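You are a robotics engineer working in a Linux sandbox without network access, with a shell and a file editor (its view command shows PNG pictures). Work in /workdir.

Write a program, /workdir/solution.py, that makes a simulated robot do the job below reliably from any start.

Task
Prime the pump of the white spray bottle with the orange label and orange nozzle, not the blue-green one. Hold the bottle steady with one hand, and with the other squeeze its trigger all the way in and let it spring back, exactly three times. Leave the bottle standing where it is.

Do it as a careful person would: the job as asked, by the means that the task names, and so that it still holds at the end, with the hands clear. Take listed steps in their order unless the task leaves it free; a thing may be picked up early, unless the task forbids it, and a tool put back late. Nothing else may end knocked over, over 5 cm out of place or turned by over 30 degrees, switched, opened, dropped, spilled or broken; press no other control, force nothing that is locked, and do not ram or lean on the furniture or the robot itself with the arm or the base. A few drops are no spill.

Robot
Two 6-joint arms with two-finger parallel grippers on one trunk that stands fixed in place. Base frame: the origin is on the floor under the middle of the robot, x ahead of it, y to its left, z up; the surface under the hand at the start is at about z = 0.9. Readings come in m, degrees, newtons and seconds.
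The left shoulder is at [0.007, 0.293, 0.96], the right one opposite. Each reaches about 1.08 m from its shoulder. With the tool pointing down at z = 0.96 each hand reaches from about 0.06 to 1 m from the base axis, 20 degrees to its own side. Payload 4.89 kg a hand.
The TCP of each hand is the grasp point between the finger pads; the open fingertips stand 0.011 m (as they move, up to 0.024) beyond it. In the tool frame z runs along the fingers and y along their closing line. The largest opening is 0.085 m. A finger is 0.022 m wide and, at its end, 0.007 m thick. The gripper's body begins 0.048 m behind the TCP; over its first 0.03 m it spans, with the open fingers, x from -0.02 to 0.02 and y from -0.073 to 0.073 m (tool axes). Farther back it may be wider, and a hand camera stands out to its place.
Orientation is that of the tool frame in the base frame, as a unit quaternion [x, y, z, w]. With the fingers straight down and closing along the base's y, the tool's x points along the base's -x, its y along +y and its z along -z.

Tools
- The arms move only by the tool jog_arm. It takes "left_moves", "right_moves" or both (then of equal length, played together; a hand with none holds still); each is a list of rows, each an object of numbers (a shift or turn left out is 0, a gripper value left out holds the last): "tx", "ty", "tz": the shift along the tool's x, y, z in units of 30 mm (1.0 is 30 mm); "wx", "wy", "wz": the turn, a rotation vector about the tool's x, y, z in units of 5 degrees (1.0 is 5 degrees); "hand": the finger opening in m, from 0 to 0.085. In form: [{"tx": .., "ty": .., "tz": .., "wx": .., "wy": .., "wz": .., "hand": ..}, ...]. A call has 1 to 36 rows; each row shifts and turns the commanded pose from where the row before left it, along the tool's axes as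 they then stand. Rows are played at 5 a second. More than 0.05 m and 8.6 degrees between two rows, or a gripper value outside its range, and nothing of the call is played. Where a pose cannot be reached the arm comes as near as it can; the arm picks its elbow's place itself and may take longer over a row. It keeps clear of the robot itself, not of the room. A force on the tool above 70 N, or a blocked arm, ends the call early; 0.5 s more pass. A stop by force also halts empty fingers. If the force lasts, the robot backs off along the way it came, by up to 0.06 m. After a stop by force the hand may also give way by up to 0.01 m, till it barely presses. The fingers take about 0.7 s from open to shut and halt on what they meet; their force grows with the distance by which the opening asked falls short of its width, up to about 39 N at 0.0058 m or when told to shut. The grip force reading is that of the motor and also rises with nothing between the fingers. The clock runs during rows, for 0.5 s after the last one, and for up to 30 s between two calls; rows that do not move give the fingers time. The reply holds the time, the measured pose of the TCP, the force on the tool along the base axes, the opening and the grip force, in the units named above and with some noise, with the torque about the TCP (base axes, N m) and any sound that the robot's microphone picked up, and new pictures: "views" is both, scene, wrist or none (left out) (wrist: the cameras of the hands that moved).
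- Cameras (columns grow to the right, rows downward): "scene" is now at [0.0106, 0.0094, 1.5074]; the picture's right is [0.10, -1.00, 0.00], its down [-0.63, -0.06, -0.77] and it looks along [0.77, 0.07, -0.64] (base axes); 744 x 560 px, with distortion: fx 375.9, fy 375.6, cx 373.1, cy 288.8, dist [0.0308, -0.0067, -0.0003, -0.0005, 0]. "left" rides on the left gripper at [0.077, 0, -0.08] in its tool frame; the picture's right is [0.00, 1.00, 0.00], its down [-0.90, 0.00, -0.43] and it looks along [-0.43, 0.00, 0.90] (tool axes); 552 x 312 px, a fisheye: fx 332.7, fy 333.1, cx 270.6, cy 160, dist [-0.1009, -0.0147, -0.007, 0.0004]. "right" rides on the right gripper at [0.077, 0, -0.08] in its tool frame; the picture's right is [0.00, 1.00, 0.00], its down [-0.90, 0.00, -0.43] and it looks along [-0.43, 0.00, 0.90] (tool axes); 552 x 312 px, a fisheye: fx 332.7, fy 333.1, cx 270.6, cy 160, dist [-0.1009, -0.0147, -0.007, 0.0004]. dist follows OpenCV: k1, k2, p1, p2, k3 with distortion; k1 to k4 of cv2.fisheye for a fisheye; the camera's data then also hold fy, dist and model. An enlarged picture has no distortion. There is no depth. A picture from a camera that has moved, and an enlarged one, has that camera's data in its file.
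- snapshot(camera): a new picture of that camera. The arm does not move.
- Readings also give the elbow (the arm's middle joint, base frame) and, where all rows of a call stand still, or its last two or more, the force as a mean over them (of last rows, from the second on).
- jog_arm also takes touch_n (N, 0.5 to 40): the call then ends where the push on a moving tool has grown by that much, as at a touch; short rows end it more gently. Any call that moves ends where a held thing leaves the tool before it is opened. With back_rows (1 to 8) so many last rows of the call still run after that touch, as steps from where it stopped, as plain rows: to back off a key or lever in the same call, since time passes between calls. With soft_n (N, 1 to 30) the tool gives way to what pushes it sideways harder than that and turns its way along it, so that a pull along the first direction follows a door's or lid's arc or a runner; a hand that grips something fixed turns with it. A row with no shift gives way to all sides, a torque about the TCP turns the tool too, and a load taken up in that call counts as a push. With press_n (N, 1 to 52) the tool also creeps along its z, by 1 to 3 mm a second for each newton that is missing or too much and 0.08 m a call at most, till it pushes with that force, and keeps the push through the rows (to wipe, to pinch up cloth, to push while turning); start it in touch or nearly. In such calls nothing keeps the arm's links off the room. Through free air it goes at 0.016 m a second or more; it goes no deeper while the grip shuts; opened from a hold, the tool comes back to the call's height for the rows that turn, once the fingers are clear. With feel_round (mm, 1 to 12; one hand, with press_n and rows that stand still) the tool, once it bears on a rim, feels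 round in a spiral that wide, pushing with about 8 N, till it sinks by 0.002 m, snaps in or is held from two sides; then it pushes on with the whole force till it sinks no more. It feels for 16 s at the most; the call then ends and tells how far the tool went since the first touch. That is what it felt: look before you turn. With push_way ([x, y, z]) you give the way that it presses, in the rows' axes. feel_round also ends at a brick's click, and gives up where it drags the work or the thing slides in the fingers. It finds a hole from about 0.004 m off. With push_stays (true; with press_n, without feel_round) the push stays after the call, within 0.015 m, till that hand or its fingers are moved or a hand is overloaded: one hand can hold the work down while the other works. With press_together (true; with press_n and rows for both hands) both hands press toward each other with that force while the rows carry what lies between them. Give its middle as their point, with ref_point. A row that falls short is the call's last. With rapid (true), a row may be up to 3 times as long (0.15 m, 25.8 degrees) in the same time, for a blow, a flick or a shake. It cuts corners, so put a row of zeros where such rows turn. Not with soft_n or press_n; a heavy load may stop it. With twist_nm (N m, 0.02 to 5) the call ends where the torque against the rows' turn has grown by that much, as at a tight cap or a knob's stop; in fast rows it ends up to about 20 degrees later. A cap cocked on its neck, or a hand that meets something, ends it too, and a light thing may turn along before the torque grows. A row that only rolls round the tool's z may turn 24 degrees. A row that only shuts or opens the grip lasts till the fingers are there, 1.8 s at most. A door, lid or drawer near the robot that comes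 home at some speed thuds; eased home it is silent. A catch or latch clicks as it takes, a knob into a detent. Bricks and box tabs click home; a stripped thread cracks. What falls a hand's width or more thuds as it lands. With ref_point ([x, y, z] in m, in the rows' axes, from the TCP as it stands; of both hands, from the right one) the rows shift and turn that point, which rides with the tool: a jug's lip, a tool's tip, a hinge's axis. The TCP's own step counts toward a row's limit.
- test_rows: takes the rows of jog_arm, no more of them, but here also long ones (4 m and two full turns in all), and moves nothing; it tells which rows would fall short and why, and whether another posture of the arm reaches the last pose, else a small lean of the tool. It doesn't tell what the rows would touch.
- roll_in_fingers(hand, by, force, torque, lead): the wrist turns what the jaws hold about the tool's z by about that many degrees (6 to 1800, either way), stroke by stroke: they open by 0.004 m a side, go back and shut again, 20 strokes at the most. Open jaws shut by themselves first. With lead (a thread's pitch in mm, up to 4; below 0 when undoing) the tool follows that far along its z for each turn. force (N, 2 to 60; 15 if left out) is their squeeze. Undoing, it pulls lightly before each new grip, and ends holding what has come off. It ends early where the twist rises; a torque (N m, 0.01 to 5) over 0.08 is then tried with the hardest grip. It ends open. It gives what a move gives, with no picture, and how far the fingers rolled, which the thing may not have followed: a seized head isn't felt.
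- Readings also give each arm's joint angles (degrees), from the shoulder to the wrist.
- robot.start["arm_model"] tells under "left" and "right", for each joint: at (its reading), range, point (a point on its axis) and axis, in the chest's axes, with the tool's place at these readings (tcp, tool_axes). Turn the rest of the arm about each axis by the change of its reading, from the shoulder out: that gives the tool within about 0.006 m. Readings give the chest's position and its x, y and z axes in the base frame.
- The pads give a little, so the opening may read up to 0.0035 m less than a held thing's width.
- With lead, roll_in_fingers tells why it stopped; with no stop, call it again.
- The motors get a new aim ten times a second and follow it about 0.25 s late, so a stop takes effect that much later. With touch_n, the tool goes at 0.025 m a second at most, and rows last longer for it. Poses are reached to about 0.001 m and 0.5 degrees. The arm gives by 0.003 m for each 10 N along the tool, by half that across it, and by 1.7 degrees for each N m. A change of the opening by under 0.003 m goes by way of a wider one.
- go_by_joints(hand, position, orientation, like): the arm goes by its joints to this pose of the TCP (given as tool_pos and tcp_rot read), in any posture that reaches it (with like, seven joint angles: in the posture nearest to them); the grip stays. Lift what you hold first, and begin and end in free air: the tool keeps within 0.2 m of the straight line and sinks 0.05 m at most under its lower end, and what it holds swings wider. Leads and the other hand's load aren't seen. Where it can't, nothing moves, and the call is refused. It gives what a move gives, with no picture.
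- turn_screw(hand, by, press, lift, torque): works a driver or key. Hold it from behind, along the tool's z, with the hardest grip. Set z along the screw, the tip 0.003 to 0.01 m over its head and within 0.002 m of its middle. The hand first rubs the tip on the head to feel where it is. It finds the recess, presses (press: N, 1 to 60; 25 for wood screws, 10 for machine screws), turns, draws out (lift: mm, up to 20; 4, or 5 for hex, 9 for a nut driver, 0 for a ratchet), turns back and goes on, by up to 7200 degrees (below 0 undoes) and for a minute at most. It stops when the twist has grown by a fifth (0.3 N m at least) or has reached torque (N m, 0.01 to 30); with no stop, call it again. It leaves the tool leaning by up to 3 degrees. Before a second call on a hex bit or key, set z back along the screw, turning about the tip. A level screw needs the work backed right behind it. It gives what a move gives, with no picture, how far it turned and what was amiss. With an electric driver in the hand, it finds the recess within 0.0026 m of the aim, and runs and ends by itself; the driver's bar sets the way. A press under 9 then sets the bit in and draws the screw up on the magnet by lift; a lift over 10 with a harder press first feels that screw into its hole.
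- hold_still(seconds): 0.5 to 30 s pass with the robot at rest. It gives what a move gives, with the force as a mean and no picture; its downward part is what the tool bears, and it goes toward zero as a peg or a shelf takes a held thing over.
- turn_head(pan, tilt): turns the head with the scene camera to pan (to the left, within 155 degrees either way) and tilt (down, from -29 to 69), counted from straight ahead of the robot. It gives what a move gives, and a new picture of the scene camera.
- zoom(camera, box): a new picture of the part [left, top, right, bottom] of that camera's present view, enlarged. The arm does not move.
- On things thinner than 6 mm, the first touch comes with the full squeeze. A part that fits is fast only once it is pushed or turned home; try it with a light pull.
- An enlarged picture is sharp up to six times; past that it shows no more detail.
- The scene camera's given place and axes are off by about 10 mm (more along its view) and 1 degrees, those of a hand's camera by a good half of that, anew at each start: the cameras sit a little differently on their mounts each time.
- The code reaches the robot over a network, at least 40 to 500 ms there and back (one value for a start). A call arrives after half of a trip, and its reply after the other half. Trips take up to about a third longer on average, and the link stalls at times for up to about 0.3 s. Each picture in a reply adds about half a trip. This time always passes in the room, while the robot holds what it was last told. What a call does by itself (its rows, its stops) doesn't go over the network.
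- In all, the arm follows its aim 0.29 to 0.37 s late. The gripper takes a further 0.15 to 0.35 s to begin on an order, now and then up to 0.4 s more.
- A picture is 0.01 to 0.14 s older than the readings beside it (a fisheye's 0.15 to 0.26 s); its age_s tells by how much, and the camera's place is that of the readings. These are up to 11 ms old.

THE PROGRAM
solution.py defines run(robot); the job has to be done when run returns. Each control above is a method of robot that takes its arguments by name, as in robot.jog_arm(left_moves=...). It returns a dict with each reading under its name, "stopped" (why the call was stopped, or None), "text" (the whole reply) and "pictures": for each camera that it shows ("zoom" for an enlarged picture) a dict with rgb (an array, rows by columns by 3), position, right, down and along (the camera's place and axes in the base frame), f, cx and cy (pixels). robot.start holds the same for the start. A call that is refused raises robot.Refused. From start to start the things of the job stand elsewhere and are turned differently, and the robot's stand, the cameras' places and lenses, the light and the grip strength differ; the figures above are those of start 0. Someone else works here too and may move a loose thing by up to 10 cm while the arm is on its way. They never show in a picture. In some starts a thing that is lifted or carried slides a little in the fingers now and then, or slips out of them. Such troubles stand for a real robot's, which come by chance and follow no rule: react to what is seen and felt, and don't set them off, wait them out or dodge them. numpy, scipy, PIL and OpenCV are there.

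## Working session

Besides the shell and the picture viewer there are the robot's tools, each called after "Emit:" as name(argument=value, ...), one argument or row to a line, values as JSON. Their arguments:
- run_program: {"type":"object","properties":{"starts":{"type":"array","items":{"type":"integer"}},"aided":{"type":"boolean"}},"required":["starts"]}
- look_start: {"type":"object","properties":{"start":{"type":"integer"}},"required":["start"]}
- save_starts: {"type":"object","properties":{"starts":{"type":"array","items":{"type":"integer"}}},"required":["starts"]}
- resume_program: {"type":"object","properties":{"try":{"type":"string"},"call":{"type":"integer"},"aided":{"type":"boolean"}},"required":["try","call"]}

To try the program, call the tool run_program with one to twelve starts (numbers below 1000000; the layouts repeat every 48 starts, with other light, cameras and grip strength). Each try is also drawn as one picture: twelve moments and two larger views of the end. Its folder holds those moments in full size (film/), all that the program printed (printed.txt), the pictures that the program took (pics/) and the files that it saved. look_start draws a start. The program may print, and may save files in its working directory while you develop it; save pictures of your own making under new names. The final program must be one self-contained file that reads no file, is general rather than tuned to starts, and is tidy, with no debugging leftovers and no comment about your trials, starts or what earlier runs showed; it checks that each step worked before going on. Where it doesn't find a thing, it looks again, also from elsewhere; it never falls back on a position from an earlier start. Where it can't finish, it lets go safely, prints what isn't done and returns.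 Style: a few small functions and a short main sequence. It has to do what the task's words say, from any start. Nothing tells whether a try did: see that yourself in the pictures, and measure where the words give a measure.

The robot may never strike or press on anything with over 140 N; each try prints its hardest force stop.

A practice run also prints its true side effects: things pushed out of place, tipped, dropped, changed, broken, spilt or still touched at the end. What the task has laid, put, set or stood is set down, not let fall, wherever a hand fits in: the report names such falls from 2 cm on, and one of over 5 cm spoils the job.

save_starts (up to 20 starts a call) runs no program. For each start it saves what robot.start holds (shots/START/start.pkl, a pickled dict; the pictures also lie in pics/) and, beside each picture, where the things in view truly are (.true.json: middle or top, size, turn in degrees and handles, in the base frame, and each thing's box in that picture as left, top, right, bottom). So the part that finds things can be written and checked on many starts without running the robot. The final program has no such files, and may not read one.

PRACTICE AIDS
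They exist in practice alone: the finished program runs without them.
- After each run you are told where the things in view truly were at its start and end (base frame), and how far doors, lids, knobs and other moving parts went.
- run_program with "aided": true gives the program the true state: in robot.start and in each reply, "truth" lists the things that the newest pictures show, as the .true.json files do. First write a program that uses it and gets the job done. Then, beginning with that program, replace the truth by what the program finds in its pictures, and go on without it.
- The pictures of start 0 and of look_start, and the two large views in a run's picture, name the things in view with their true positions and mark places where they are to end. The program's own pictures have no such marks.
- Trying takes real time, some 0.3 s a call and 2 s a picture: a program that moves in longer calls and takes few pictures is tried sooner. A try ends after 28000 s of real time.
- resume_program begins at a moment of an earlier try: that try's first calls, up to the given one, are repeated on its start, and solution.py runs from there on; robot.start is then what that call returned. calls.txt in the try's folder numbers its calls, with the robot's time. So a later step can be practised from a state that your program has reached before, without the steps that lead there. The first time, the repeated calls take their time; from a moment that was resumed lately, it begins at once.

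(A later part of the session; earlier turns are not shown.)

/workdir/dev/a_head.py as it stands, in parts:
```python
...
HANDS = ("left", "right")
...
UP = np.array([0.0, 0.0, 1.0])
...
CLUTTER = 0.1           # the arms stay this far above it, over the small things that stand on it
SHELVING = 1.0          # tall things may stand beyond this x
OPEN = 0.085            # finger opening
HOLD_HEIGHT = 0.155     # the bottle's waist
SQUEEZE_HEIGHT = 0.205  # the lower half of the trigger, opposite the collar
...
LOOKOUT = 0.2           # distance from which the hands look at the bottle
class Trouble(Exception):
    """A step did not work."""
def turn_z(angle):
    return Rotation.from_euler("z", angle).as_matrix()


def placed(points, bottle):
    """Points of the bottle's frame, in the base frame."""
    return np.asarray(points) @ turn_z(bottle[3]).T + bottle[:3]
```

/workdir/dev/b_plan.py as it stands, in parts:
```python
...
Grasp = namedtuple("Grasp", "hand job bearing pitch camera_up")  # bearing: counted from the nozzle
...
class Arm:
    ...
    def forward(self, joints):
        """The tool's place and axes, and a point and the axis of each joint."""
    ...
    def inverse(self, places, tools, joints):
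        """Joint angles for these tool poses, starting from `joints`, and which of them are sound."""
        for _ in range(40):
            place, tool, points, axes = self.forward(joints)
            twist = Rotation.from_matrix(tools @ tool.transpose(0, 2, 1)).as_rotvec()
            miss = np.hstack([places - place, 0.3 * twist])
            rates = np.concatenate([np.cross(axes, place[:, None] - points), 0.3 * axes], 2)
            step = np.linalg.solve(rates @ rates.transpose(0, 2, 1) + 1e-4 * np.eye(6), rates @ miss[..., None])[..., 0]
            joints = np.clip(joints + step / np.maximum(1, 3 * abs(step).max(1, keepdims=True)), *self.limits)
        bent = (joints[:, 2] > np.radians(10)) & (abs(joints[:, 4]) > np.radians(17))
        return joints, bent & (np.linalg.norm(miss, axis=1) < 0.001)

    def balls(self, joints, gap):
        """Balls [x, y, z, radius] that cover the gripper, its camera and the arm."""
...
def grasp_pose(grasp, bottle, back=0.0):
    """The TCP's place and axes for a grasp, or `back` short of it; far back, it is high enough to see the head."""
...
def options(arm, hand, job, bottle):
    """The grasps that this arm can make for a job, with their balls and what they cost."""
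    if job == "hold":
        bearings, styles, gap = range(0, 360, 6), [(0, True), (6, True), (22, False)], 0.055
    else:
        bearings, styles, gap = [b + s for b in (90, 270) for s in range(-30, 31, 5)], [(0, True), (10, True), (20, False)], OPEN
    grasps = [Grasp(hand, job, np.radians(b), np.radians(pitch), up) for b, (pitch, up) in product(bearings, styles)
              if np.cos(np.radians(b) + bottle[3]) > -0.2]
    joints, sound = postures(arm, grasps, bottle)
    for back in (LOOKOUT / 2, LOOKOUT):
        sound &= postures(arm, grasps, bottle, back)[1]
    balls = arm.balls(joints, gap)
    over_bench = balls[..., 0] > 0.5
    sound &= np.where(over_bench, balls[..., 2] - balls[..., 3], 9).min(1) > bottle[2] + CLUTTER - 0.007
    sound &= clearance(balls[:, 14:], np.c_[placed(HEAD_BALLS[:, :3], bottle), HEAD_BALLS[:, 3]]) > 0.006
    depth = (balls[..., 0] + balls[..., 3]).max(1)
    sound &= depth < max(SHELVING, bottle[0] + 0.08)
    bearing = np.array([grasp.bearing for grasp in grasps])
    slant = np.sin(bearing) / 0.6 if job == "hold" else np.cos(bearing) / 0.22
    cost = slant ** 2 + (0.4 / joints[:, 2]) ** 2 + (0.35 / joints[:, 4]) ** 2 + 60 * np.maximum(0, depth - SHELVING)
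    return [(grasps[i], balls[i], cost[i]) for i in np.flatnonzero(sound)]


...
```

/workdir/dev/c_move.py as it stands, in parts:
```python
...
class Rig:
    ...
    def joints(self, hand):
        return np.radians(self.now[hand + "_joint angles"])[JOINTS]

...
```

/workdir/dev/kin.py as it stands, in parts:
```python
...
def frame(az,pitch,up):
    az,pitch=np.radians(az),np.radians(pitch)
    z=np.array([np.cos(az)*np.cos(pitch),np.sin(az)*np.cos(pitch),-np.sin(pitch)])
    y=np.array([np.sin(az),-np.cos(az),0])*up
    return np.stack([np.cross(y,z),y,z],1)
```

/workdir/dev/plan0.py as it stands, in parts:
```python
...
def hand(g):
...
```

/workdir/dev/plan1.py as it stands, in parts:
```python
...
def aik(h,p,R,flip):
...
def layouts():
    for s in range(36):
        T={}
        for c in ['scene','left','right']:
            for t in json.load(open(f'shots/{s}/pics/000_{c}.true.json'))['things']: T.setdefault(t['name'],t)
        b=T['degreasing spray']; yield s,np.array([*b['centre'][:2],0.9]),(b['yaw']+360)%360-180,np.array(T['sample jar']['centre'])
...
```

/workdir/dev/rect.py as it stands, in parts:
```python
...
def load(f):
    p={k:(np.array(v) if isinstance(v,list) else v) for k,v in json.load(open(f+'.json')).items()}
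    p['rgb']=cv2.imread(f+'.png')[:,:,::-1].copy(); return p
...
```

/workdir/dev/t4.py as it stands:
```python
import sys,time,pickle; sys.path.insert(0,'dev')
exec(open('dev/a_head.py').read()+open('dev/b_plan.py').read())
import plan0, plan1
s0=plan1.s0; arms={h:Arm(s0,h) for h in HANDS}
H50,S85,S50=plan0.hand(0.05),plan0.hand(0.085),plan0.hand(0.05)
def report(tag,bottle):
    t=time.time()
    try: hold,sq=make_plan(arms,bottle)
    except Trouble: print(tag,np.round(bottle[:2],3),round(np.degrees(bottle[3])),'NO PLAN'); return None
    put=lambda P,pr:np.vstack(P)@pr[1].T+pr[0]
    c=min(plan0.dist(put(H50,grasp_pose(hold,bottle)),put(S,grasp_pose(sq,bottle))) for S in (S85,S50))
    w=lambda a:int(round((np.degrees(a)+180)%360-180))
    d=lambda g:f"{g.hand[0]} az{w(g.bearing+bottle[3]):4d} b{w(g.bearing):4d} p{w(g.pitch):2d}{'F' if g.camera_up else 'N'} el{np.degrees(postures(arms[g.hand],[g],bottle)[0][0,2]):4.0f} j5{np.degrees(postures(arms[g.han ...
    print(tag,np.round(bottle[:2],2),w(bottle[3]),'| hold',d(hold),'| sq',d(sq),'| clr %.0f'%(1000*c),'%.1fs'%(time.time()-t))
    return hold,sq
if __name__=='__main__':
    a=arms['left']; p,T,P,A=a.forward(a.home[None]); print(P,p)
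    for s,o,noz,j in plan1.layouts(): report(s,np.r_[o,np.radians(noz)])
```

View /workdir/dev/m1.png

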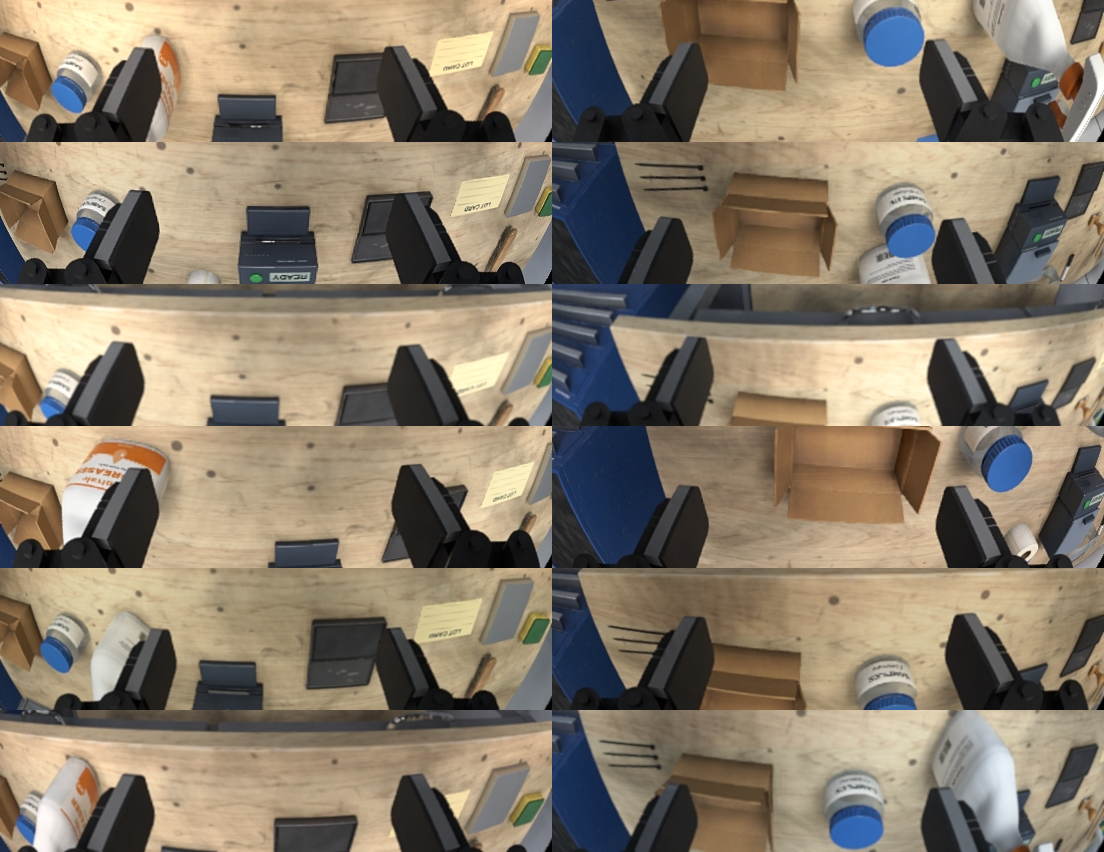

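View /workdir/dev/m2.png

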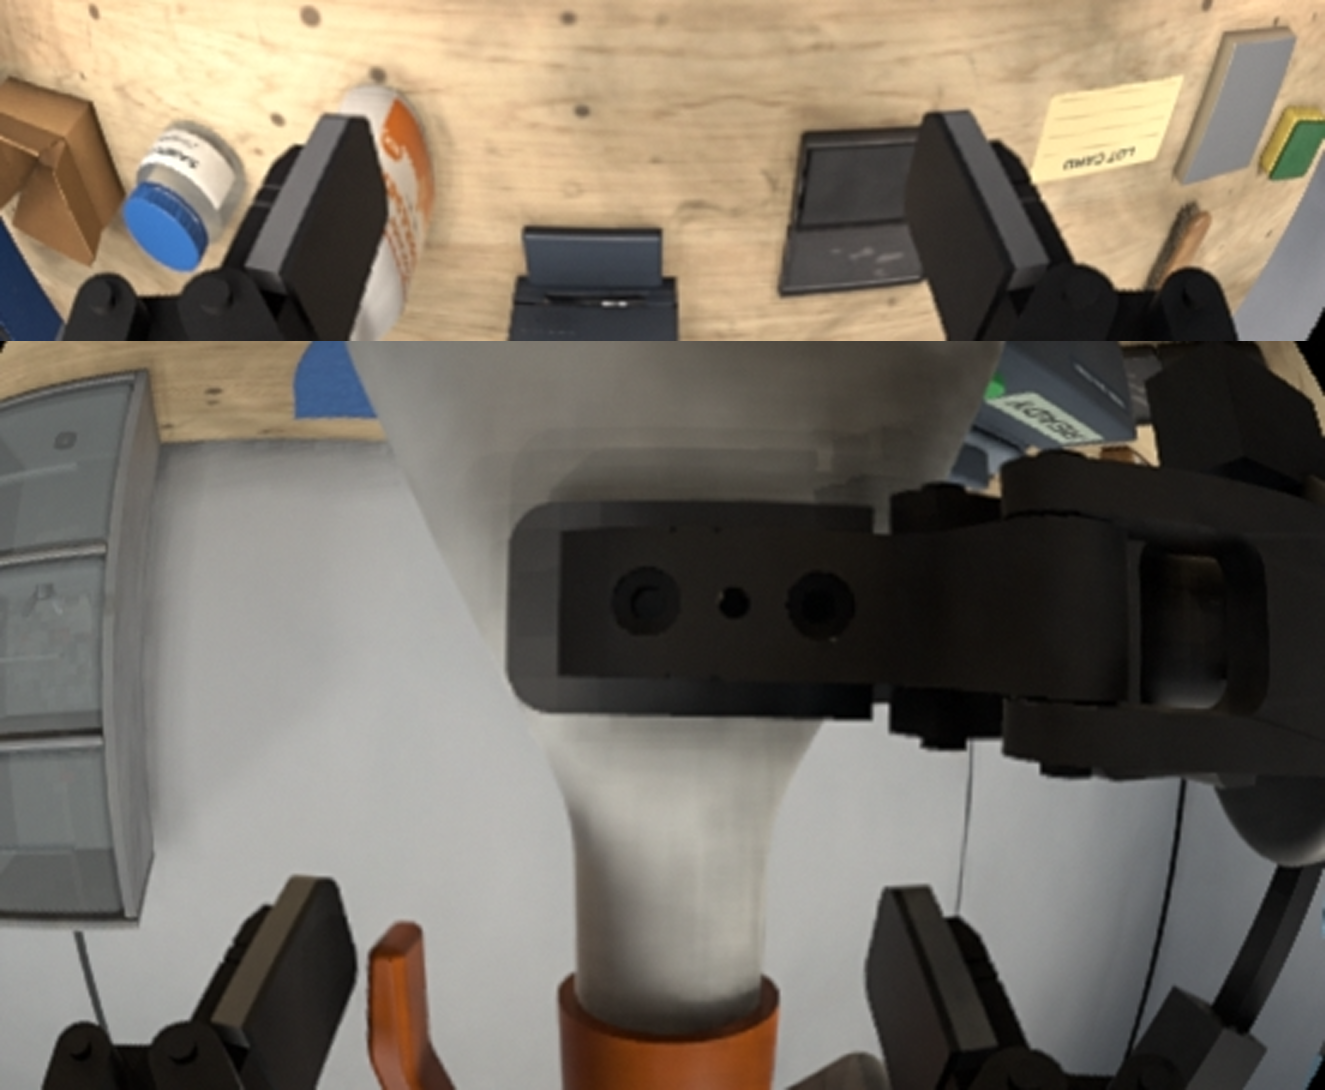

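```bash
cd /workdir; python3 - <<'EOF'
s=open('dev/b_plan.py').read()
s=s.replace('''        bent = (joints[:, 2] > np.radians(10)) & (abs(joints[:, 4]) > np.radians(17))
        return joints, bent & (np.linalg.norm(miss, axis=1) < 0.001)
''','''        bent = (joints[:, 2] > np.radians(10)) & (joints[:, 4] * wrist_side > np.radians(17))
        return joints, bent & (np.linalg.norm(miss, axis=1) < 0.001)
''').replace('''which of them are sound."""
        for _ in range(40):''','''which of them are sound."""
        wrist_side = np.sign(joints[:, 4])
        for _ in range(40):''')
s=s.replace('''        bearings, styles, gap = range(0, 360, 6), [(0, True), (6, True), (22, False)], 0.055
    else:
        bearings, styles, gap = [b + s for b in (90, 270) for s in range(-30, 31, 5)], [(0, True), (10, True), (20, False)], OPEN
''','''        bearings, styles, gap = range(0, 360, 4), [(0, True), (6, True), (22, False)], 0.055
    else:
        bearings, styles, gap = np.r_[78:133:3, 228:283:3], [(0, True), (10, True), (20, False)], OPEN
''')
s=s.replace('''    slant = np.sin(bearing) / 0.6 if job == "hold" else np.cos(bearing) / 0.22
''','''    slant = np.sin(bearing) / 0.6 if job == "hold" else np.maximum(np.cos(bearing) / 0.14, np.cos(bearing) / -0.28)
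''')
s=s.replace('''    return [(grasps[i]''','''    cost += [job == "hold" and not grasp.camera_up for grasp in grasps]
    return [(grasps[i]''')
open('dev/b_plan.py','w').write(s)
EOF
python3 dev/t4.py
```

```text
[[[0.06  0.42  0.96 ]
  [0.007 0.293 0.96 ]
  [0.06  0.412 1.385]
  [0.42  0.261 1.427]
  [0.37  0.144 1.427]
  [0.463 0.106 1.327]]] [[0.463 0.106 1.185]]
0 [ 0.68 -0.05] -1 | hold r az  -1 b   0 p 0F el  96 j5-121 | sq l az -91 b -90 p20N el  84 j5  22 | clr 18 0.7s
1 [ 0.96 -0.12] -52 | hold l az -52 b   0 p22N el  30 j5  57 | sq r az  38 b  90 p20N el  63 j5  55 | clr 3 0.7s
2 [ 0.87 -0.14] 155 | hold l az -37 b 168 p 0F el  47 j5 -76 | sq r az  62 b -93 p20N el  78 j5  31 | clr 17 0.7s
3 [ 0.82 -0.17] -65 | hold l az -57 b   8 p 0F el  50 j5 -54 | sq r az  25 b  90 p20N el  99 j5  68 | clr 17 0.4s
4 [ 0.63 -0.15] 86 | hold r az  90 b   4 p22N el 102 j5  24 | sq l az  -4 b -90 p20N el  86 j5 128 | clr 2 0.7s
5 [ 0.73 -0.06] -76 | hold l az -64 b  12 p 0F el  78 j5 -38 | sq r az  14 b  90 p10F el  86 j5 -95 | clr 15 0.4s
6 [ 0.85 -0.02] 122 | hold l az -62 b 176 p 0F el  55 j5 -36 | sq r az  32 b -90 p20N el  82 j5  73 | clr 15 0.5s
7 [ 0.98 -0.13] -173 | hold r az  35 b-152 p 0F el  48 j5 -56 | sq l az -50 b 123 p20N el  18 j5  59 | clr 18 0.5s
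8 [0.7  0.03] -153 | hold r az  35 b-172 p 0F el  94 j5 -76 | sq l az -63 b  90 p20N el 104 j5  38 | clr 17 0.5s
9 [ 0.65 -0.  ] 169 | hold l az -23 b 168 p 0F el 103 j5 -93 | sq r az  76 b -93 p20N el 106 j5  28 | clr 17 0.5s
10 [ 0.89 -0.04] 114 | hold l az -62 b-176 p 0F el  40 j5 -37 | sq r az  27 b -87 p 0F el  63 j5 -76 | clr 11 0.5s
11 [ 0.72 -0.08] -163 | hold r az  25 b-172 p 0F el 101 j5 -78 | sq l az -73 b  90 p20N el  88 j5  36 | clr 17 0.5s
12 [ 0.61 -0.1 ] 82 | hold r az  42 b -40 p 6F el 114 j5 -52 | sq l az -26 b-108 p10F el  88 j5 -99 | clr 11 0.7s
13 [0.71 0.1 ] 89 | hold r az  69 b -20 p 0F el  75 j5 -36 | sq l az  -7 b -96 p10F el  92 j5-101 | clr 15 0.7s
14 [ 0.83 -0.02] 30 | hold r az  30 b   0 p 0F el  78 j5 -74 | sq l az -60 b -90 p20N el  74 j5  42 | clr 18 0.5s
15 [ 0.85 -0.2 ] 135 | hold l az -49 b 176 p 0F el  38 j5 -65 | sq r az  45 b -90 p20N el  91 j5  43 | clr 15 0.5s
16 [ 0.84 -0.21] 53 | hold r az  41 b -12 p 0F el  84 j5 -40 | sq l az -40 b -93 p20N el  53 j5  79 | clr 17 0.6s
17 [ 0.75 -0.05] 155 | hold l az -33 b 172 p 0F el  84 j5 -79 | sq r az  65 b -90 p20N el  95 j5  34 | clr 17 0.6s
18 [ 0.75 -0.02] -148 | hold r az  40 b-172 p 0F el  91 j5 -62 | sq l az -58 b  90 p20N el  93 j5  47 | clr 17 0.6s
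19 [0.66 0.11] -79 | hold l az -43 b  36 p 0F el 111 j5 -47 | sq r az  26 b 105 p 0F el  86 j5 -98 | clr 11 0.5s
20 [ 0.995 -0.098] -88 NO PLAN
21 [ 0.67 -0.02] 109 | hold l az -59 b-168 p 0F el  95 j5 -41 | sq r az  25 b -84 p 0F el  98 j5 -88 | clr 11 0.5s
22 [ 0.79 -0.05] 61 | hold r az  53 b  -8 p 0F el  80 j5 -41 | sq l az -29 b -90 p20N el  85 j5  82 | clr 17 0.6s
23 [ 0.86 -0.04] 13 | hold r az  13 b   0 p 0F el  73 j5 -96 | sq l az -77 b -90 p20N el  56 j5  28 | clr 18 0.4s
24 [0.72 0.  ] -177 | hold r az  15 b-168 p 0F el  91 j5-101 | sq l az -84 b  93 p20N el  90 j5  23 | clr 17 0.5s
25 [ 0.73 -0.07] -13 | hold l az -13 b   0 p 0F el  79 j5-110 | sq r az  77 b  90 p20N el  92 j5  23 | clr 18 0.4s
26 [ 0.95 -0.11] 12 | hold r az  16 b   4 p 0F el  60 j5 -83 | sq l az -66 b -78 p20N el  12 j5  41 | clr 15 0.4s
27 [ 0.66 -0.05] -134 | hold r az  50 b-176 p 0F el 106 j5 -46 | sq l az -44 b  90 p20N el 106 j5  70 | clr 15 0.7s
28 [ 0.94 -0.11] 133 | hold l az -43 b-176 p 0F el  21 j5 -65 | sq r az  43 b -90 p 0F el  50 j5 -48 | clr 11 0.5s
29 [ 0.74 -0.04] -119 | hold r az  57 b 176 p 6F el  82 j5 -38 | sq l az -32 b  87 p10F el  75 j5 -81 | clr 10 0.7s
30 [ 0.88 -0.14] -53 | hold l az -45 b   8 p 0F el  40 j5 -66 | sq r az  37 b  90 p20N el  82 j5  55 | clr 17 0.5s
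31 [0.76 0.02] -11 | hold l az -11 b   0 p 0F el  87 j5-104 | sq r az  79 b  90 p20N el  79 j5  26 | clr 18 0.4s
32 [ 0.78 -0.07] -84 | hold l az -64 b  20 p 0F el  66 j5 -38 | sq r az  12 b  96 p10F el  78 j5 -95 | clr 15 0.5s
33 [0.73 0.02] -172 | hold r az  20 b-168 p 0F el  91 j5 -95 | sq l az -79 b  93 p20N el  92 j5  25 | clr 17 0.5s
34 [ 0.77 -0.04] -59 | hold l az -55 b   4 p 0F el  77 j5 -47 | sq r az  31 b  90 p20N el  97 j5  73 | clr 18 0.5s
35 [0.65 0.04] 98 | hold r az  62 b -36 p 0F el  95 j5 -40 | sq l az  -7 b-105 p 0F el 100 j5-112 | clr 11 0.8s
```

```bash
cd /workdir; cat > dev/t6.py <<'EOF'
import sys,time,pickle; sys.path.insert(0,'dev')
from t4 import *
from scipy.spatial import cKDTree
L={s:np.r_[o,np.radians(noz)] for s,o,noz,j in plan1.layouts()}
a=arms['left']
for gap in (0.085,0.055):
    B=a.balls(a.home[None],gap)[0]; p,T=[v[0] for v in a.forward(a.home[None])[:2]]
    C=(B[:,:3]-p)@T; P=np.vstack(plan0.hand(gap))
    d=(np.linalg.norm(P[:,None]-C,axis=2)-B[:,3]).min(1)
    print(gap,'uncovered',d.max(),np.round(P[np.argsort(-d)[:400:40]],3).tolist(),np.round(np.sort(d)[::-1][:400:40],4))
b=L[1]
def near(hold,sq):
    hp,sp=grasp_pose(hold,b),grasp_pose(sq,b)
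    out=[]
    for S in (S85,S50):
        A=np.vstack(H50); Bq=np.vstack(S)
        d,i=cKDTree(A@hp[1].T+hp[0]).query(Bq@sp[1].T+sp[0]); k=d.argmin()
        out.append((round(d[k]*1000),A[i[k]].round(3).tolist(),Bq[k].round(3).tolist()))
    return min(out)
r=np.radians
for hb in (0,20,40):
  for sb in (90,110,130):
    for sp,su in ((20,False),(10,False),(0,True)):
        print(hb,sb,sp,su,near(Grasp('left','hold',r(hb),r(22),False),Grasp('right','squeeze',r(sb),r(sp),su)))
EOF
python3 dev/t6.py
```

```text
0.085 uncovered 0.014970640012343401 [[-0.015, 0.0, -0.048], [-0.02, 0.045, -0.048], [0.015, 0.0, -0.063], [0.015, -0.01, -0.058], [0.014, 0.072, -0.044], [0.014, 0.048, -0.044], [0.007, -0.045, -0.089], [0.018, -0.033, -0.1], [0.006, -0.042, -0.026], [-0.02, -0.033, -0.052]] [0.015 0.009 0.007 0.005 0.004 0.004 0.004 0.003 0.003 0.003]
0.055 uncovered 0.011120539156951117 [[-0.02, 0.026, -0.031], [0.02, 0.037, -0.019], [-0.014, 0.06, -0.038], [0.014, 0.028, -0.028], [-0.02, 0.041, -0.026], [0.015, -0.005, -0.063], [0.004, -0.038, -0.1], [-0.014, 0.037, -0.019], [0.011, 0.041, 0.015], [-0.02, -0.018, -0.049]] [0.011 0.008 0.006 0.005 0.004 0.004 0.003 0.003 0.003 0.003]
0 90 20 False (3, [-0.015, 0.005, -0.048], [0.011, 0.056, 0.011])
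0 90 10 False (2, [-0.02, -0.031, -0.044], [0.02, 0.049, -0.025])
0 90 0 True (1, [-0.02, -0.031, -0.044], [-0.014, -0.049, -0.028])
0 110 20 False (1, [-0.02, -0.024, -0.047], [0.011, 0.056, 0.006])
0 110 10 False (1, [-0.02, -0.016, -0.049], [0.011, 0.056, 0.011])
0 110 0 True (2, [-0.02, -0.016, -0.049], [-0.011, -0.056, 0.011])
0 130 20 False (4, [-0.02, -0.035, -0.034], [0.011, 0.049, 0.011])
0 130 10 False (5, [-0.02, -0.033, -0.039], [0.011, 0.056, 0.011])
0 130 0 True (5, [-0.02, -0.033, -0.039], [-0.011, -0.056, 0.011])
20 90 20 False (2, [-0.02, -0.026, -0.058], [0.02, 0.05, -0.033])
20 90 10 False (0, [-0.02, -0.026, -0.042], [0.02, 0.037, -0.03])
20 90 0 True (1, [-0.007, -0.04, -0.074], [-0.014, -0.064, -0.057])
20 110 20 False (2, [-0.02, -0.015, -0.054], [0.011, 0.056, 0.001])
20 110 10 False (2, [-0.02, -0.035, -0.034], [0.02, 0.04, -0.02])
20 110 0 True (1, [-0.02, -0.038, -0.025], [-0.02, -0.031, -0.028])
20 130 20 False (2, [-0.02, -0.03, -0.049], [0.011, 0.056, 0.006])
20 130 10 False (1, [-0.02, -0.03, -0.049], [0.011, 0.056, 0.006])
20 130 0 True (1, [-0.02, -0.022, -0.051], [-0.011, -0.056, 0.011])
40 90 20 False (1, [-0.02, -0.011, -0.064], [0.02, 0.047, -0.037])
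40 90 10 False (0, [-0.02, -0.018, -0.044], [0.02, 0.029, -0.032])
40 90 0 True (1, [-0.008, -0.064, -0.057], [-0.02, -0.012, -0.08])
40 110 20 False (1, [-0.02, -0.024, -0.047], [0.02, 0.04, -0.02])
40 110 10 False (0, [-0.038, -0.017, -0.084], [-0.014, 0.069, -0.031])
40 110 0 True (0, [-0.015, -0.02, -0.053], [-0.014, -0.049, -0.025])
40 130 20 False (1, [-0.015, -0.01, -0.053], [0.011, 0.056, 0.011])
40 130 10 False (1, [-0.02, -0.016, -0.049], [0.011, 0.049, 0.001])
40 130 0 True (1, [-0.014, -0.053, -0.044], [-0.02, -0.047, -0.037])
```

```bash
cd /workdir; python3 - <<'EOF'
import pickle,numpy as np
s=pickle.load(open('shots/0/start.pkl','rb'))
for h in ('left','right'):
    m=s['arm_model'][h]; print(m['at'],m['range'])
EOF
cat runs/008_start20/printed.txt | head -60
```

```text
[22.75, 0.38, 0.0, 83.39, 83.77, 89.99, 22.73] [[-170.0, 170.0], [-95.0, 112.0], [0.0, 0.0], [2.0, 164.0], [-66.0, 273.0], [-170.0, 170.0], [-175.0, 175.0]]
[-0.57, 4.95, 0.0, 79.95, 84.9, 90.0, -0.55] [[-170.0, 170.0], [-95.0, 112.0], [0.0, 0.0], [2.0, 164.0], [-66.0, 273.0], [-170.0, 170.0], [-175.0, 175.0]]
 t=12.2 left [0.458, 0.1232, 1.2094] F [-0.7, -0.3, 0.0] T [-0.02, -0.02, -0.01] gap 0.0854 grip 0.0 [21.0, -1.1, 0.0, 81.3, 80.1, 89.9, -69.0]
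 t=12.2 right [0.5489, -0.2497, 1.2984] F [0.6, 0.5, 0.7] T [-0.02, 0.01, 0.0] gap 0.0853 grip 0.1 [-5.3, 58.4, 0.0, 5.5, -36.7, 70.6, -3.5]
[0.4985 0.1489 1.3501] [[ 0.9657  0.2598  0.0003]
 [ 0.2598 -0.9656 -0.002 ]
 [-0.0003  0.002  -1.    ]]
```

```bash
cd /workdir; cat > dev/t7.py <<'EOF'
import sys; sys.path.insert(0,'dev')
from plan1 import *
L={s:(o,noz,j) for s,o,noz,j in layouts()}
for s in (20,1,7):
    o,noz,j=L[s]; print(s,o,noz)
    for z in (0.155,0.14):
      for p in (0,-4,-8):
        print('  z',z,'p',p,[(az,int(1000*aik('left',o+z*Z-0.005*frame(az,p,1)[:,2],frame(az,p,1),1)['slack'])) for az in (-70,-60,-50,-45,-40,-30,-20)])
    T={}
    for c in ['scene','left','right']:
        for t in json.load(open(f'shots/{s}/pics/000_{c}.true.json'))['things']: T.setdefault(t['name'],t)
    print([(k,t['centre'][:2],t['size']) for k,t in T.items() if 'size' in t and t['size'][2]>0.025])
EOF
python3 dev/t7.py
```

```text
20 [ 0.995 -0.098  0.9  ] -88.0
  z 0.155 p 0 [(-70, -92), (-60, -62), (-50, -38), (-45, -30), (-40, -23), (-30, -18), (-20, -21)]
  z 0.155 p -4 [(-70, -75), (-60, -48), (-50, -27), (-45, -19), (-40, -13), (-30, -7), (-20, -11)]
  z 0.155 p -8 [(-70, -60), (-60, -36), (-50, -16), (-45, -9), (-40, -3), (-30, 0), (-20, -3)]
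  z 0.14 p 0 [(-70, -89), (-60, -58), (-50, -35), (-45, -26), (-40, -20), (-30, -14), (-20, -18)]
  z 0.14 p -4 [(-70, -72), (-60, -45), (-50, -24), (-45, -16), (-40, -10), (-30, -4), (-20, -8)]
  z 0.14 p -8 [(-70, -57), (-60, -33), (-50, -14), (-45, -6), (-40, -1), (-30, 3), (-20, 0)]
[('degreasing spray', [0.995, -0.098], [0.111, 0.058, 0.27]), ('cardboard box', [0.755, -0.285], [0.151, 0.116, 0.088]), ('sample jar', [0.755, -0.11], [0.076, 0.076, 0.083])]
1 [ 0.958 -0.123  0.9  ] -52.0
  z 0.155 p 0 [(-70, -66), (-60, -37), (-50, -15), (-45, -8), (-40, -2), (-30, 0), (-20, -4)]
  z 0.155 p -4 [(-70, -50), (-60, -24), (-50, -4), (-45, 2), (-40, 7), (-30, 11), (-20, 5)]
  z 0.155 p -8 [(-70, -35), (-60, -12), (-50, 5), (-45, 12), (-40, 17), (-30, 20), (-20, 14)]
  z 0.14 p 0 [(-70, -63), (-60, -34), (-50, -12), (-45, -4), (-40, 0), (-30, 4), (-20, -1)]
  z 0.14 p -4 [(-70, -47), (-60, -21), (-50, -1), (-45, 6), (-40, 11), (-30, 14), (-20, 8)]
  z 0.14 p -8 [(-70, -33), (-60, -9), (-50, 8), (-45, 15), (-40, 20), (-30, 22), (-20, 16)]
[('degreasing spray', [0.958, -0.123], [0.111, 0.058, 0.27]), ('cardboard box', [0.805, -0.335], [0.151, 0.116, 0.088]), ('sample jar', [0.805, -0.16], [0.076, 0.076, 0.083])]
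7 [ 0.981 -0.134  0.9  ] -173.0
  z 0.155 p 0 [(-70, -91), (-60, -62), (-50, -40), (-45, -33), (-40, -27), (-30, -23), (-20, -29)]
  z 0.155 p -4 [(-70, -75), (-60, -49), (-50, -29), (-45, -22), (-40, -17), (-30, -13), (-20, -19)]
  z 0.155 p -8 [(-70, -61), (-60, -37), (-50, -19), (-45, -12), (-40, -8), (-30, -5), (-20, -10)]
  z 0.14 p 0 [(-70, -88), (-60, -59), (-50, -37), (-45, -29), (-40, -24), (-30, -20), (-20, -26)]
  z 0.14 p -4 [(-70, -72), (-60, -46), (-50, -26), (-45, -19), (-40, -14), (-30, -10), (-20, -16)]
  z 0.14 p -8 [(-70, -58), (-60, -35), (-50, -16), (-45, -10), (-40, -5), (-30, -2), (-20, -8)]
[('degreasing spray', [0.981, -0.134], [0.111, 0.058, 0.27]), ('cardboard box', [0.805, -0.335], [0.151, 0.116, 0.088]), ('label printer', [0.885, 0.12], [0.11, 0.21, 0.075]), ('sample jar', [0.805, -0.16], [0.076, 0.076, 0.083]), ('label roll', [0.935, 0.12], [0.06, 0.057, 0.058])]
```

View /workdir/shots/20/pics/000_scene.png

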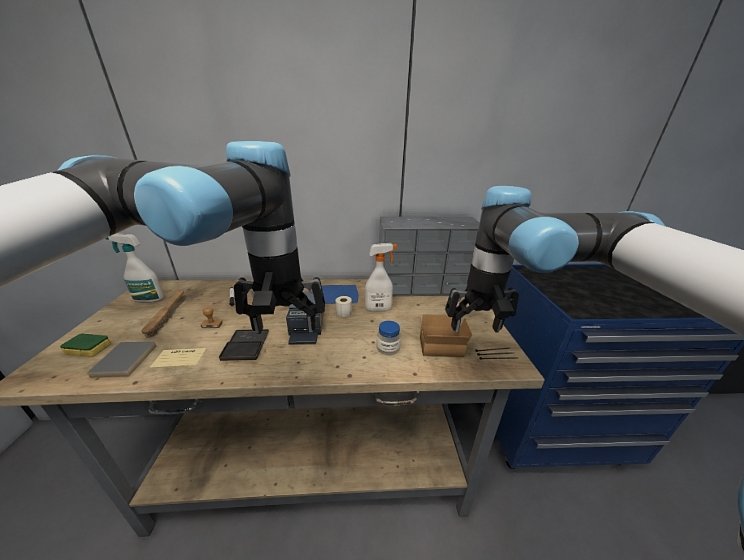

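```bash
cd /workdir; cat > dev/b_plan.py <<'EOF'


# ---------------------------------------------------------------- planning

Grasp = namedtuple("Grasp", "hand job bearing pitch camera_up")  # bearing: the way in, counted from the nozzle
JOINTS = [0, 1, 3, 4, 5, 6]  # the seventh joint of the readings is fixed
HEAD_BALLS = np.array([[0.05, 0, 0.258, 0.012], [0.03, 0, 0.255, 0.017], [0.01, 0, 0.252, 0.018],
                       [-0.012, 0, 0.251, 0.018], [-0.032, 0, 0.237, 0.013], [0.04, 0, 0.228, 0.009]])


class Arm:
    """Kinematics of one arm, for many postures at once."""

    def __init__(self, start, hand):
        model, chest = start["arm_model"][hand], np.array(start["chest axes"])
        self.home, self.limits = np.radians(model["at"])[JOINTS], np.radians(model["range"])[JOINTS].T
        self.points = np.array(model["point"])[JOINTS] @ chest + start["chest position"]
        self.axes = np.array(model["axis"])[JOINTS] @ chest
        self.tcp = np.array(model["tcp"]) @ chest + start["chest position"]
        self.tool = (np.array(model["tool_axes"]) @ chest).T

    def forward(self, joints):
        """The tool's place and axes, and a point and the axis of each joint."""
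        turn, shift, points, axes = np.tile(np.eye(3), (len(joints), 1, 1)), 0, [], []
        for point, axis, angle in zip(self.points, self.axes, (joints - self.home).T):
            points.append(turn @ point + shift)
            axes.append(turn @ axis)
            turn = turn @ Rotation.from_rotvec(np.outer(angle, axis)).as_matrix()
            shift = points[-1] - turn @ point
        return turn @ self.tcp + shift, turn @ self.tool, np.stack(points, 1), np.stack(axes, 1)

    def inverse(self, places, tools, joints):
        """Joint angles for these tool poses, starting from `joints`, and which of them are sound."""
        wrist_side = np.sign(joints[:, 4])
        for _ in range(40):
            place, tool, points, axes = self.forward(joints)
            twist = Rotation.from_matrix(tools @ tool.transpose(0, 2, 1)).as_rotvec()
            miss = np.hstack([places - place, 0.3 * twist])
            rates = np.concatenate([np.cross(axes, place[:, None] - points), 0.3 * axes], 2)
            step = np.linalg.solve(rates @ rates.transpose(0, 2, 1) + 1e-4 * np.eye(6), rates @ miss[..., None])[..., 0]
            joints = np.clip(joints + step / np.maximum(1, 3 * abs(step).max(1, keepdims=True)), *self.limits)
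        bent = (joints[:, 2] > np.radians(10)) & (joints[:, 4] * wrist_side > np.radians(17))
        return joints, bent & (np.linalg.norm(miss, axis=1) < 0.001)

    def balls(self, joints, gap):
        """Balls [x, y, z, radius] that cover the gripper and the arm up to the elbow."""
        place, tool, points, _ = self.forward(joints)
        chain = [points[:, 2], points[:, 3], points[:, 4], points[:, 5] - 0.1 * tool[:, :, 2]]
        links = [a + (b - a) * t for a, b in zip(chain, chain[1:]) for t in np.arange(0, 1, 0.2)]
        grip = gripper_balls(gap)
        centres = np.hstack([grip[:, :3] @ tool.transpose(0, 2, 1) + place[:, None], np.stack(links, 1)])
        radii = np.r_[grip[:, 3], [0.05] * len(links)]
        return np.dstack([centres, np.tile(radii, (len(joints), 1))])


def gripper_balls(gap):
    """Balls that cover the pads, their links, the camera and the body, in the tool's frame."""
    y, out = gap / 2, 0.2 * (OPEN - gap)  # the fingers move out as they close
    links = [((y + 0.007, out + 0.005), (y + 0.007, out - 0.02), 0.004),
             ((y + 0.008, out - 0.032), (0.013, -0.07), 0.013),
             ((y + 0.024, out - 0.038), (0.062, out - 0.085), 0.007),
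             ((0.004, -0.055), (0.035, -0.085), 0.009)]
    fingers = [[up * x, side * y, z, 0.009] for a, b, x in links for y, z in np.linspace(a, b, 4)
               for up, side in product((1, -1), repeat=2)]
    body = [[0.079, 0, -0.094, 0.018], [0.05, 0, -0.107, 0.01], [-0.036, 0, -0.095, 0.025]]
    return np.array(fingers + body + [[0, 0, z, 0.042] for z in np.arange(-0.12, -0.28, -0.03)])


def clearance(some, others):
    """The narrowest gap between two sets of balls."""
    a, b = some[..., :, None, :], others[..., None, :, :]
    return (np.linalg.norm(a[..., :3] - b[..., :3], axis=-1) - a[..., 3] - b[..., 3]).min((-1, -2))


def grasp_pose(grasp, bottle, back=0.0):
    """The TCP's place and axes for a grasp, or `back` short of it; at the lookout, it is high enough to see the head."""
    level = np.array([np.cos(grasp.bearing), np.sin(grasp.bearing), 0])
    across = np.cross(level, UP) * (1 if grasp.camera_up else -1)
    along = level * np.cos(grasp.pitch) - UP * np.sin(grasp.pitch)
    if grasp.job == "hold":  # a sloping hand holds lower, to pass under the other one
        place = (HOLD_HEIGHT - 0.05 * np.sin(grasp.pitch)) * UP - (0.005 + back) * along
    else:  # centred between the back of the collar and the trigger when it is fully in
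        forward = across * np.sign(across[0])
        place = SQUEEZE_HEIGHT * UP + forward * (0.0195 * forward[0] - 0.008) + level * (0.019 * level[0] - 0.004 - back)
    if back >= LOOKOUT:
        place[2] = 0.26
    return placed(place, bottle), turn_z(bottle[3]) @ np.column_stack([np.cross(across, along), across, along])


def postures(arm, grasps, bottle, back=0.0):
    """Joint angles for grasps: the wrist hangs from the forearm with the camera up, stands on it otherwise."""
    places, tools = map(np.array, zip(*(grasp_pose(grasp, bottle, back) for grasp in grasps)))
    seeds = np.radians([[15, 35, 70, 10, -60, 0] if grasp.camera_up else [15, 45, 70, 180, 60, 0] for grasp in grasps])
    return arm.inverse(places, tools, seeds)


def options(arm, hand, job, bottle):
    """The grasps that this arm can make for a job, with their balls and what they cost."""
    if job == "hold":
        bearings, styles, gap = range(0, 360, 4), [(0, True), (25, False)], 0.055
    else:
        bearings, styles, gap = np.r_[78:133:3, 228:283:3], [(0, True), (10, True), (20, False)], OPEN
    grasps = [Grasp(hand, job, np.radians(b), np.radians(pitch), up) for b, (pitch, up) in product(bearings, styles)
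              if np.cos(np.radians(b) + bottle[3]) > -0.2]
    joints, sound = postures(arm, grasps, bottle)
    for back in (LOOKOUT / 2, LOOKOUT):
        sound &= postures(arm, grasps, bottle, back)[1]
    balls = arm.balls(joints, gap)
    height = np.where(balls[..., 0] > 0.5, balls[..., 2] - balls[..., 3], 9).min(1) - bottle[2]
    depth = (balls[..., 0] + balls[..., 3]).max(1)
    sound &= (height > CLUTTER - 0.02) & (depth < max(SHELVING, bottle[0] + 0.08))
    sound &= clearance(balls[:, 16:], np.c_[placed(HEAD_BALLS[:, :3], bottle), HEAD_BALLS[:, 3]]) > 0.004
    bearing = np.array([grasp.bearing for grasp in grasps])
    slant = np.sin(bearing) / 0.6 if job == "hold" else np.maximum(np.cos(bearing) / 0.14, np.cos(bearing) / -0.28)
    cost = slant ** 2 + (0.4 / joints[:, 2]) ** 2 + (0.35 / joints[:, 4]) ** 2
    cost += 60 * np.maximum(0, depth - SHELVING) + 500 * np.maximum(0, CLUTTER - height)
    return [(grasps[i], balls[i], cost[i]) for i in np.argsort(cost) if sound[i]]


def make_plan(arms, bottle):
    """The cheapest pair of grasps (hold, squeeze) that leaves room between the two hands."""
    best, plan = np.inf, None
    for holder, squeezer in (HANDS, HANDS[::-1]):
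        holds = options(arms[holder], holder, "hold", bottle)
        for (hold, hold_balls, hold_cost), (squeeze, balls, cost) in product(
                holds, options(arms[squeezer], squeezer, "squeeze", bottle)):
            if hold_cost + cost < best:
                room = clearance(hold_balls, balls)
                total = hold_cost + cost + (max(0, 0.02 - room) / 0.008) ** 2
                if room > 0.004 and total < best:
                    best, plan = total, (hold, squeeze)
    if plan is None:
        raise Trouble("the two hands cannot both reach the bottle")
    return plan
EOF
python3 dev/t6.py | head -2; python3 dev/t4.py
```

```text
0.085 uncovered 0.007922211830100378 [[0.0, 0.02, -0.048], [0.007, -0.047, -0.078], [-0.055, -0.011, -0.114], [-0.007, 0.052, -0.078], [0.02, 0.048, -0.044], [0.015, 0.005, -0.078], [0.0, -0.026, -0.082], [-0.02, -0.021, -0.075], [-0.008, 0.029, -0.048], [0.011, -0.042, -0.016]] [0.008 0.005 0.004 0.004 0.003 0.003 0.002 0.002 0.002 0.002]
0.055 uncovered 0.008927361743026352 [[0.0, -0.045, -0.073], [-0.014, 0.048, -0.02], [0.0, -0.01, -0.048], [-0.014, -0.064, -0.053], [0.02, 0.026, -0.031], [0.02, 0.011, -0.08], [0.02, -0.019, -0.078], [-0.02, 0.02, -0.045], [0.003, -0.043, -0.021], [-0.02, -0.017, -0.082]] [0.009 0.005 0.004 0.003 0.003 0.003 0.003 0.002 0.002 0.002]
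[[[0.06  0.42  0.96 ]
  [0.007 0.293 0.96 ]
  [0.06  0.412 1.385]
  [0.42  0.261 1.427]
  [0.37  0.144 1.427]
  [0.463 0.106 1.327]]] [[0.463 0.106 1.185]]
0 [ 0.68 -0.05] -1 | hold r az  -1 b   0 p 0F el  96 j5-121 | sq l az -91 b -90 p20N el  84 j5  22 | clr 18 0.4s
1 [ 0.96 -0.12] -52 | hold l az -60 b  -8 p25N el  24 j5  50 | sq r az  56 b 108 p20N el  55 j5  36 | clr 13 0.5s
2 [ 0.87 -0.14] 155 | hold l az -29 b 176 p 0F el  47 j5 -87 | sq r az  62 b -93 p20N el  78 j5  31 | clr 15 0.5s
3 [ 0.82 -0.17] -65 | hold l az -61 b   4 p 0F el  47 j5 -49 | sq r az  25 b  90 p20N el  99 j5  68 | clr 18 0.4s
4 [ 0.63 -0.15] 86 | hold l az -70 b-156 p 0F el  84 j5 -41 | sq r az   5 b -81 p 0F el 110 j5-105 | clr 3 0.9s
5 [ 0.73 -0.06] -76 | hold l az -64 b  12 p 0F el  78 j5 -38 | sq r az  14 b  90 p20N el 105 j5  94 | clr 16 0.4s
6 [ 0.85 -0.02] 122 | hold l az -58 b-180 p 0F el  58 j5 -40 | sq r az  32 b -90 p20N el  82 j5  73 | clr 14 0.4s
7 [ 0.98 -0.13] -173 | hold r az  35 b-152 p 0F el  48 j5 -56 | sq l az -50 b 123 p20N el  18 j5  59 | clr 18 0.5s
8 [0.7  0.03] -153 | hold r az  31 b-176 p 0F el  94 j5 -82 | sq l az -60 b  93 p20N el 105 j5  41 | clr 15 0.4s
9 [ 0.65 -0.  ] 169 | hold l az -15 b 176 p 0F el 101 j5-105 | sq r az  76 b -93 p20N el 106 j5  28 | clr 15 0.4s
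10 [ 0.89 -0.04] 114 | hold l az -66 b-180 p 0F el  35 j5 -32 | sq r az  24 b -90 p20N el  76 j5  81 | clr 14 0.4s
11 [ 0.72 -0.08] -163 | hold r az  21 b-176 p 0F el 101 j5 -84 | sq l az -70 b  93 p20N el  89 j5  39 | clr 15 0.4s
12 [ 0.61 -0.1 ] 82 | hold r az  38 b -44 p 0F el 119 j5 -58 | sq l az -29 b-111 p10F el  89 j5 -95 | clr 14 1.1s
13 [0.71 0.1 ] 89 | hold r az  69 b -20 p 0F el  75 j5 -36 | sq l az  -7 b -96 p20N el 110 j5 101 | clr 17 0.8s
14 [ 0.83 -0.02] 30 | hold r az  30 b   0 p 0F el  78 j5 -74 | sq l az -60 b -90 p20N el  74 j5  42 | clr 18 0.4s
15 [ 0.85 -0.2 ] 135 | hold l az -49 b 176 p 0F el  38 j5 -65 | sq r az  42 b -93 p20N el  92 j5  46 | clr 15 0.4s
16 [ 0.84 -0.21] 53 | hold r az  41 b -12 p 0F el  84 j5 -40 | sq l az -37 b -90 p20N el  52 j5  82 | clr 16 0.6s
17 [ 0.75 -0.05] 155 | hold l az -29 b 176 p 0F el  84 j5 -84 | sq r az  62 b -93 p20N el  96 j5  37 | clr 15 0.4s
18 [ 0.75 -0.02] -148 | hold r az  36 b-176 p 0F el  91 j5 -68 | sq l az -55 b  93 p20N el  93 j5  50 | clr 15 0.4s
19 [0.66 0.11] -79 | hold l az -43 b  36 p 0F el 111 j5 -47 | sq r az  23 b 102 p10F el  77 j5-102 | clr 14 0.5s
20 [ 0.995 -0.098] -88 NO PLAN
21 [ 0.67 -0.02] 109 | hold l az -59 b-168 p 0F el  95 j5 -41 | sq r az  25 b -84 p10F el  91 j5 -88 | clr 10 0.5s
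22 [ 0.79 -0.05] 61 | hold r az  53 b  -8 p 0F el  80 j5 -41 | sq l az -29 b -90 p20N el  85 j5  82 | clr 17 0.6s
23 [ 0.86 -0.04] 13 | hold r az  13 b   0 p 0F el  73 j5 -96 | sq l az -77 b -90 p20N el  56 j5  28 | clr 18 0.4s
24 [0.72 0.  ] -177 | hold r az   7 b-176 p 0F el  87 j5-113 | sq l az -84 b  93 p20N el  90 j5  23 | clr 15 0.5s
25 [ 0.73 -0.07] -13 | hold l az -13 b   0 p 0F el  79 j5-110 | sq r az  77 b  90 p20N el  92 j5  23 | clr 18 0.4s
26 [ 0.946 -0.108] 12 NO PLAN
27 [ 0.66 -0.05] -134 | hold r az  46 b-180 p 0F el 107 j5 -52 | sq l az -44 b  90 p20N el 106 j5  70 | clr 14 0.5s
28 [ 0.94 -0.11] 133 | hold l az -43 b-176 p 0F el  21 j5 -65 | sq r az  46 b -87 p20N el  66 j5  49 | clr 14 0.4s
29 [ 0.74 -0.04] -119 | hold r az  53 b 172 p 0F el  90 j5 -42 | sq l az -32 b  87 p10F el  75 j5 -81 | clr 13 0.7s
30 [ 0.88 -0.14] -53 | hold l az -49 b   4 p 0F el  38 j5 -60 | sq r az  37 b  90 p20N el  82 j5  55 | clr 18 0.4s
31 [0.76 0.02] -11 | hold l az -11 b   0 p 0F el  87 j5-104 | sq r az  79 b  90 p20N el  79 j5  26 | clr 18 0.4s
32 [ 0.78 -0.07] -84 | hold l az -64 b  20 p 0F el  66 j5 -38 | sq r az  12 b  96 p20N el  97 j5  95 | clr 17 0.4s
33 [0.73 0.02] -172 | hold r az  12 b-176 p 0F el  88 j5-107 | sq l az -79 b  93 p20N el  92 j5  25 | clr 15 0.5s
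34 [ 0.77 -0.04] -59 | hold l az -55 b   4 p 0F el  77 j5 -47 | sq r az  31 b  90 p20N el  97 j5  73 | clr 18 0.4s
35 [0.65 0.04] 98 | hold r az  62 b -36 p 0F el  95 j5 -40 | sq l az  -4 b-102 p10F el  91 j5-115 | clr 14 1.0s
```

```bash
cd /workdir; python3 dev/rect.py; python3 -c "
import cv2
i=cv2.imread('dev/r.png'); print(i.shape)"
```

```text
(945, 1460, 3)
```

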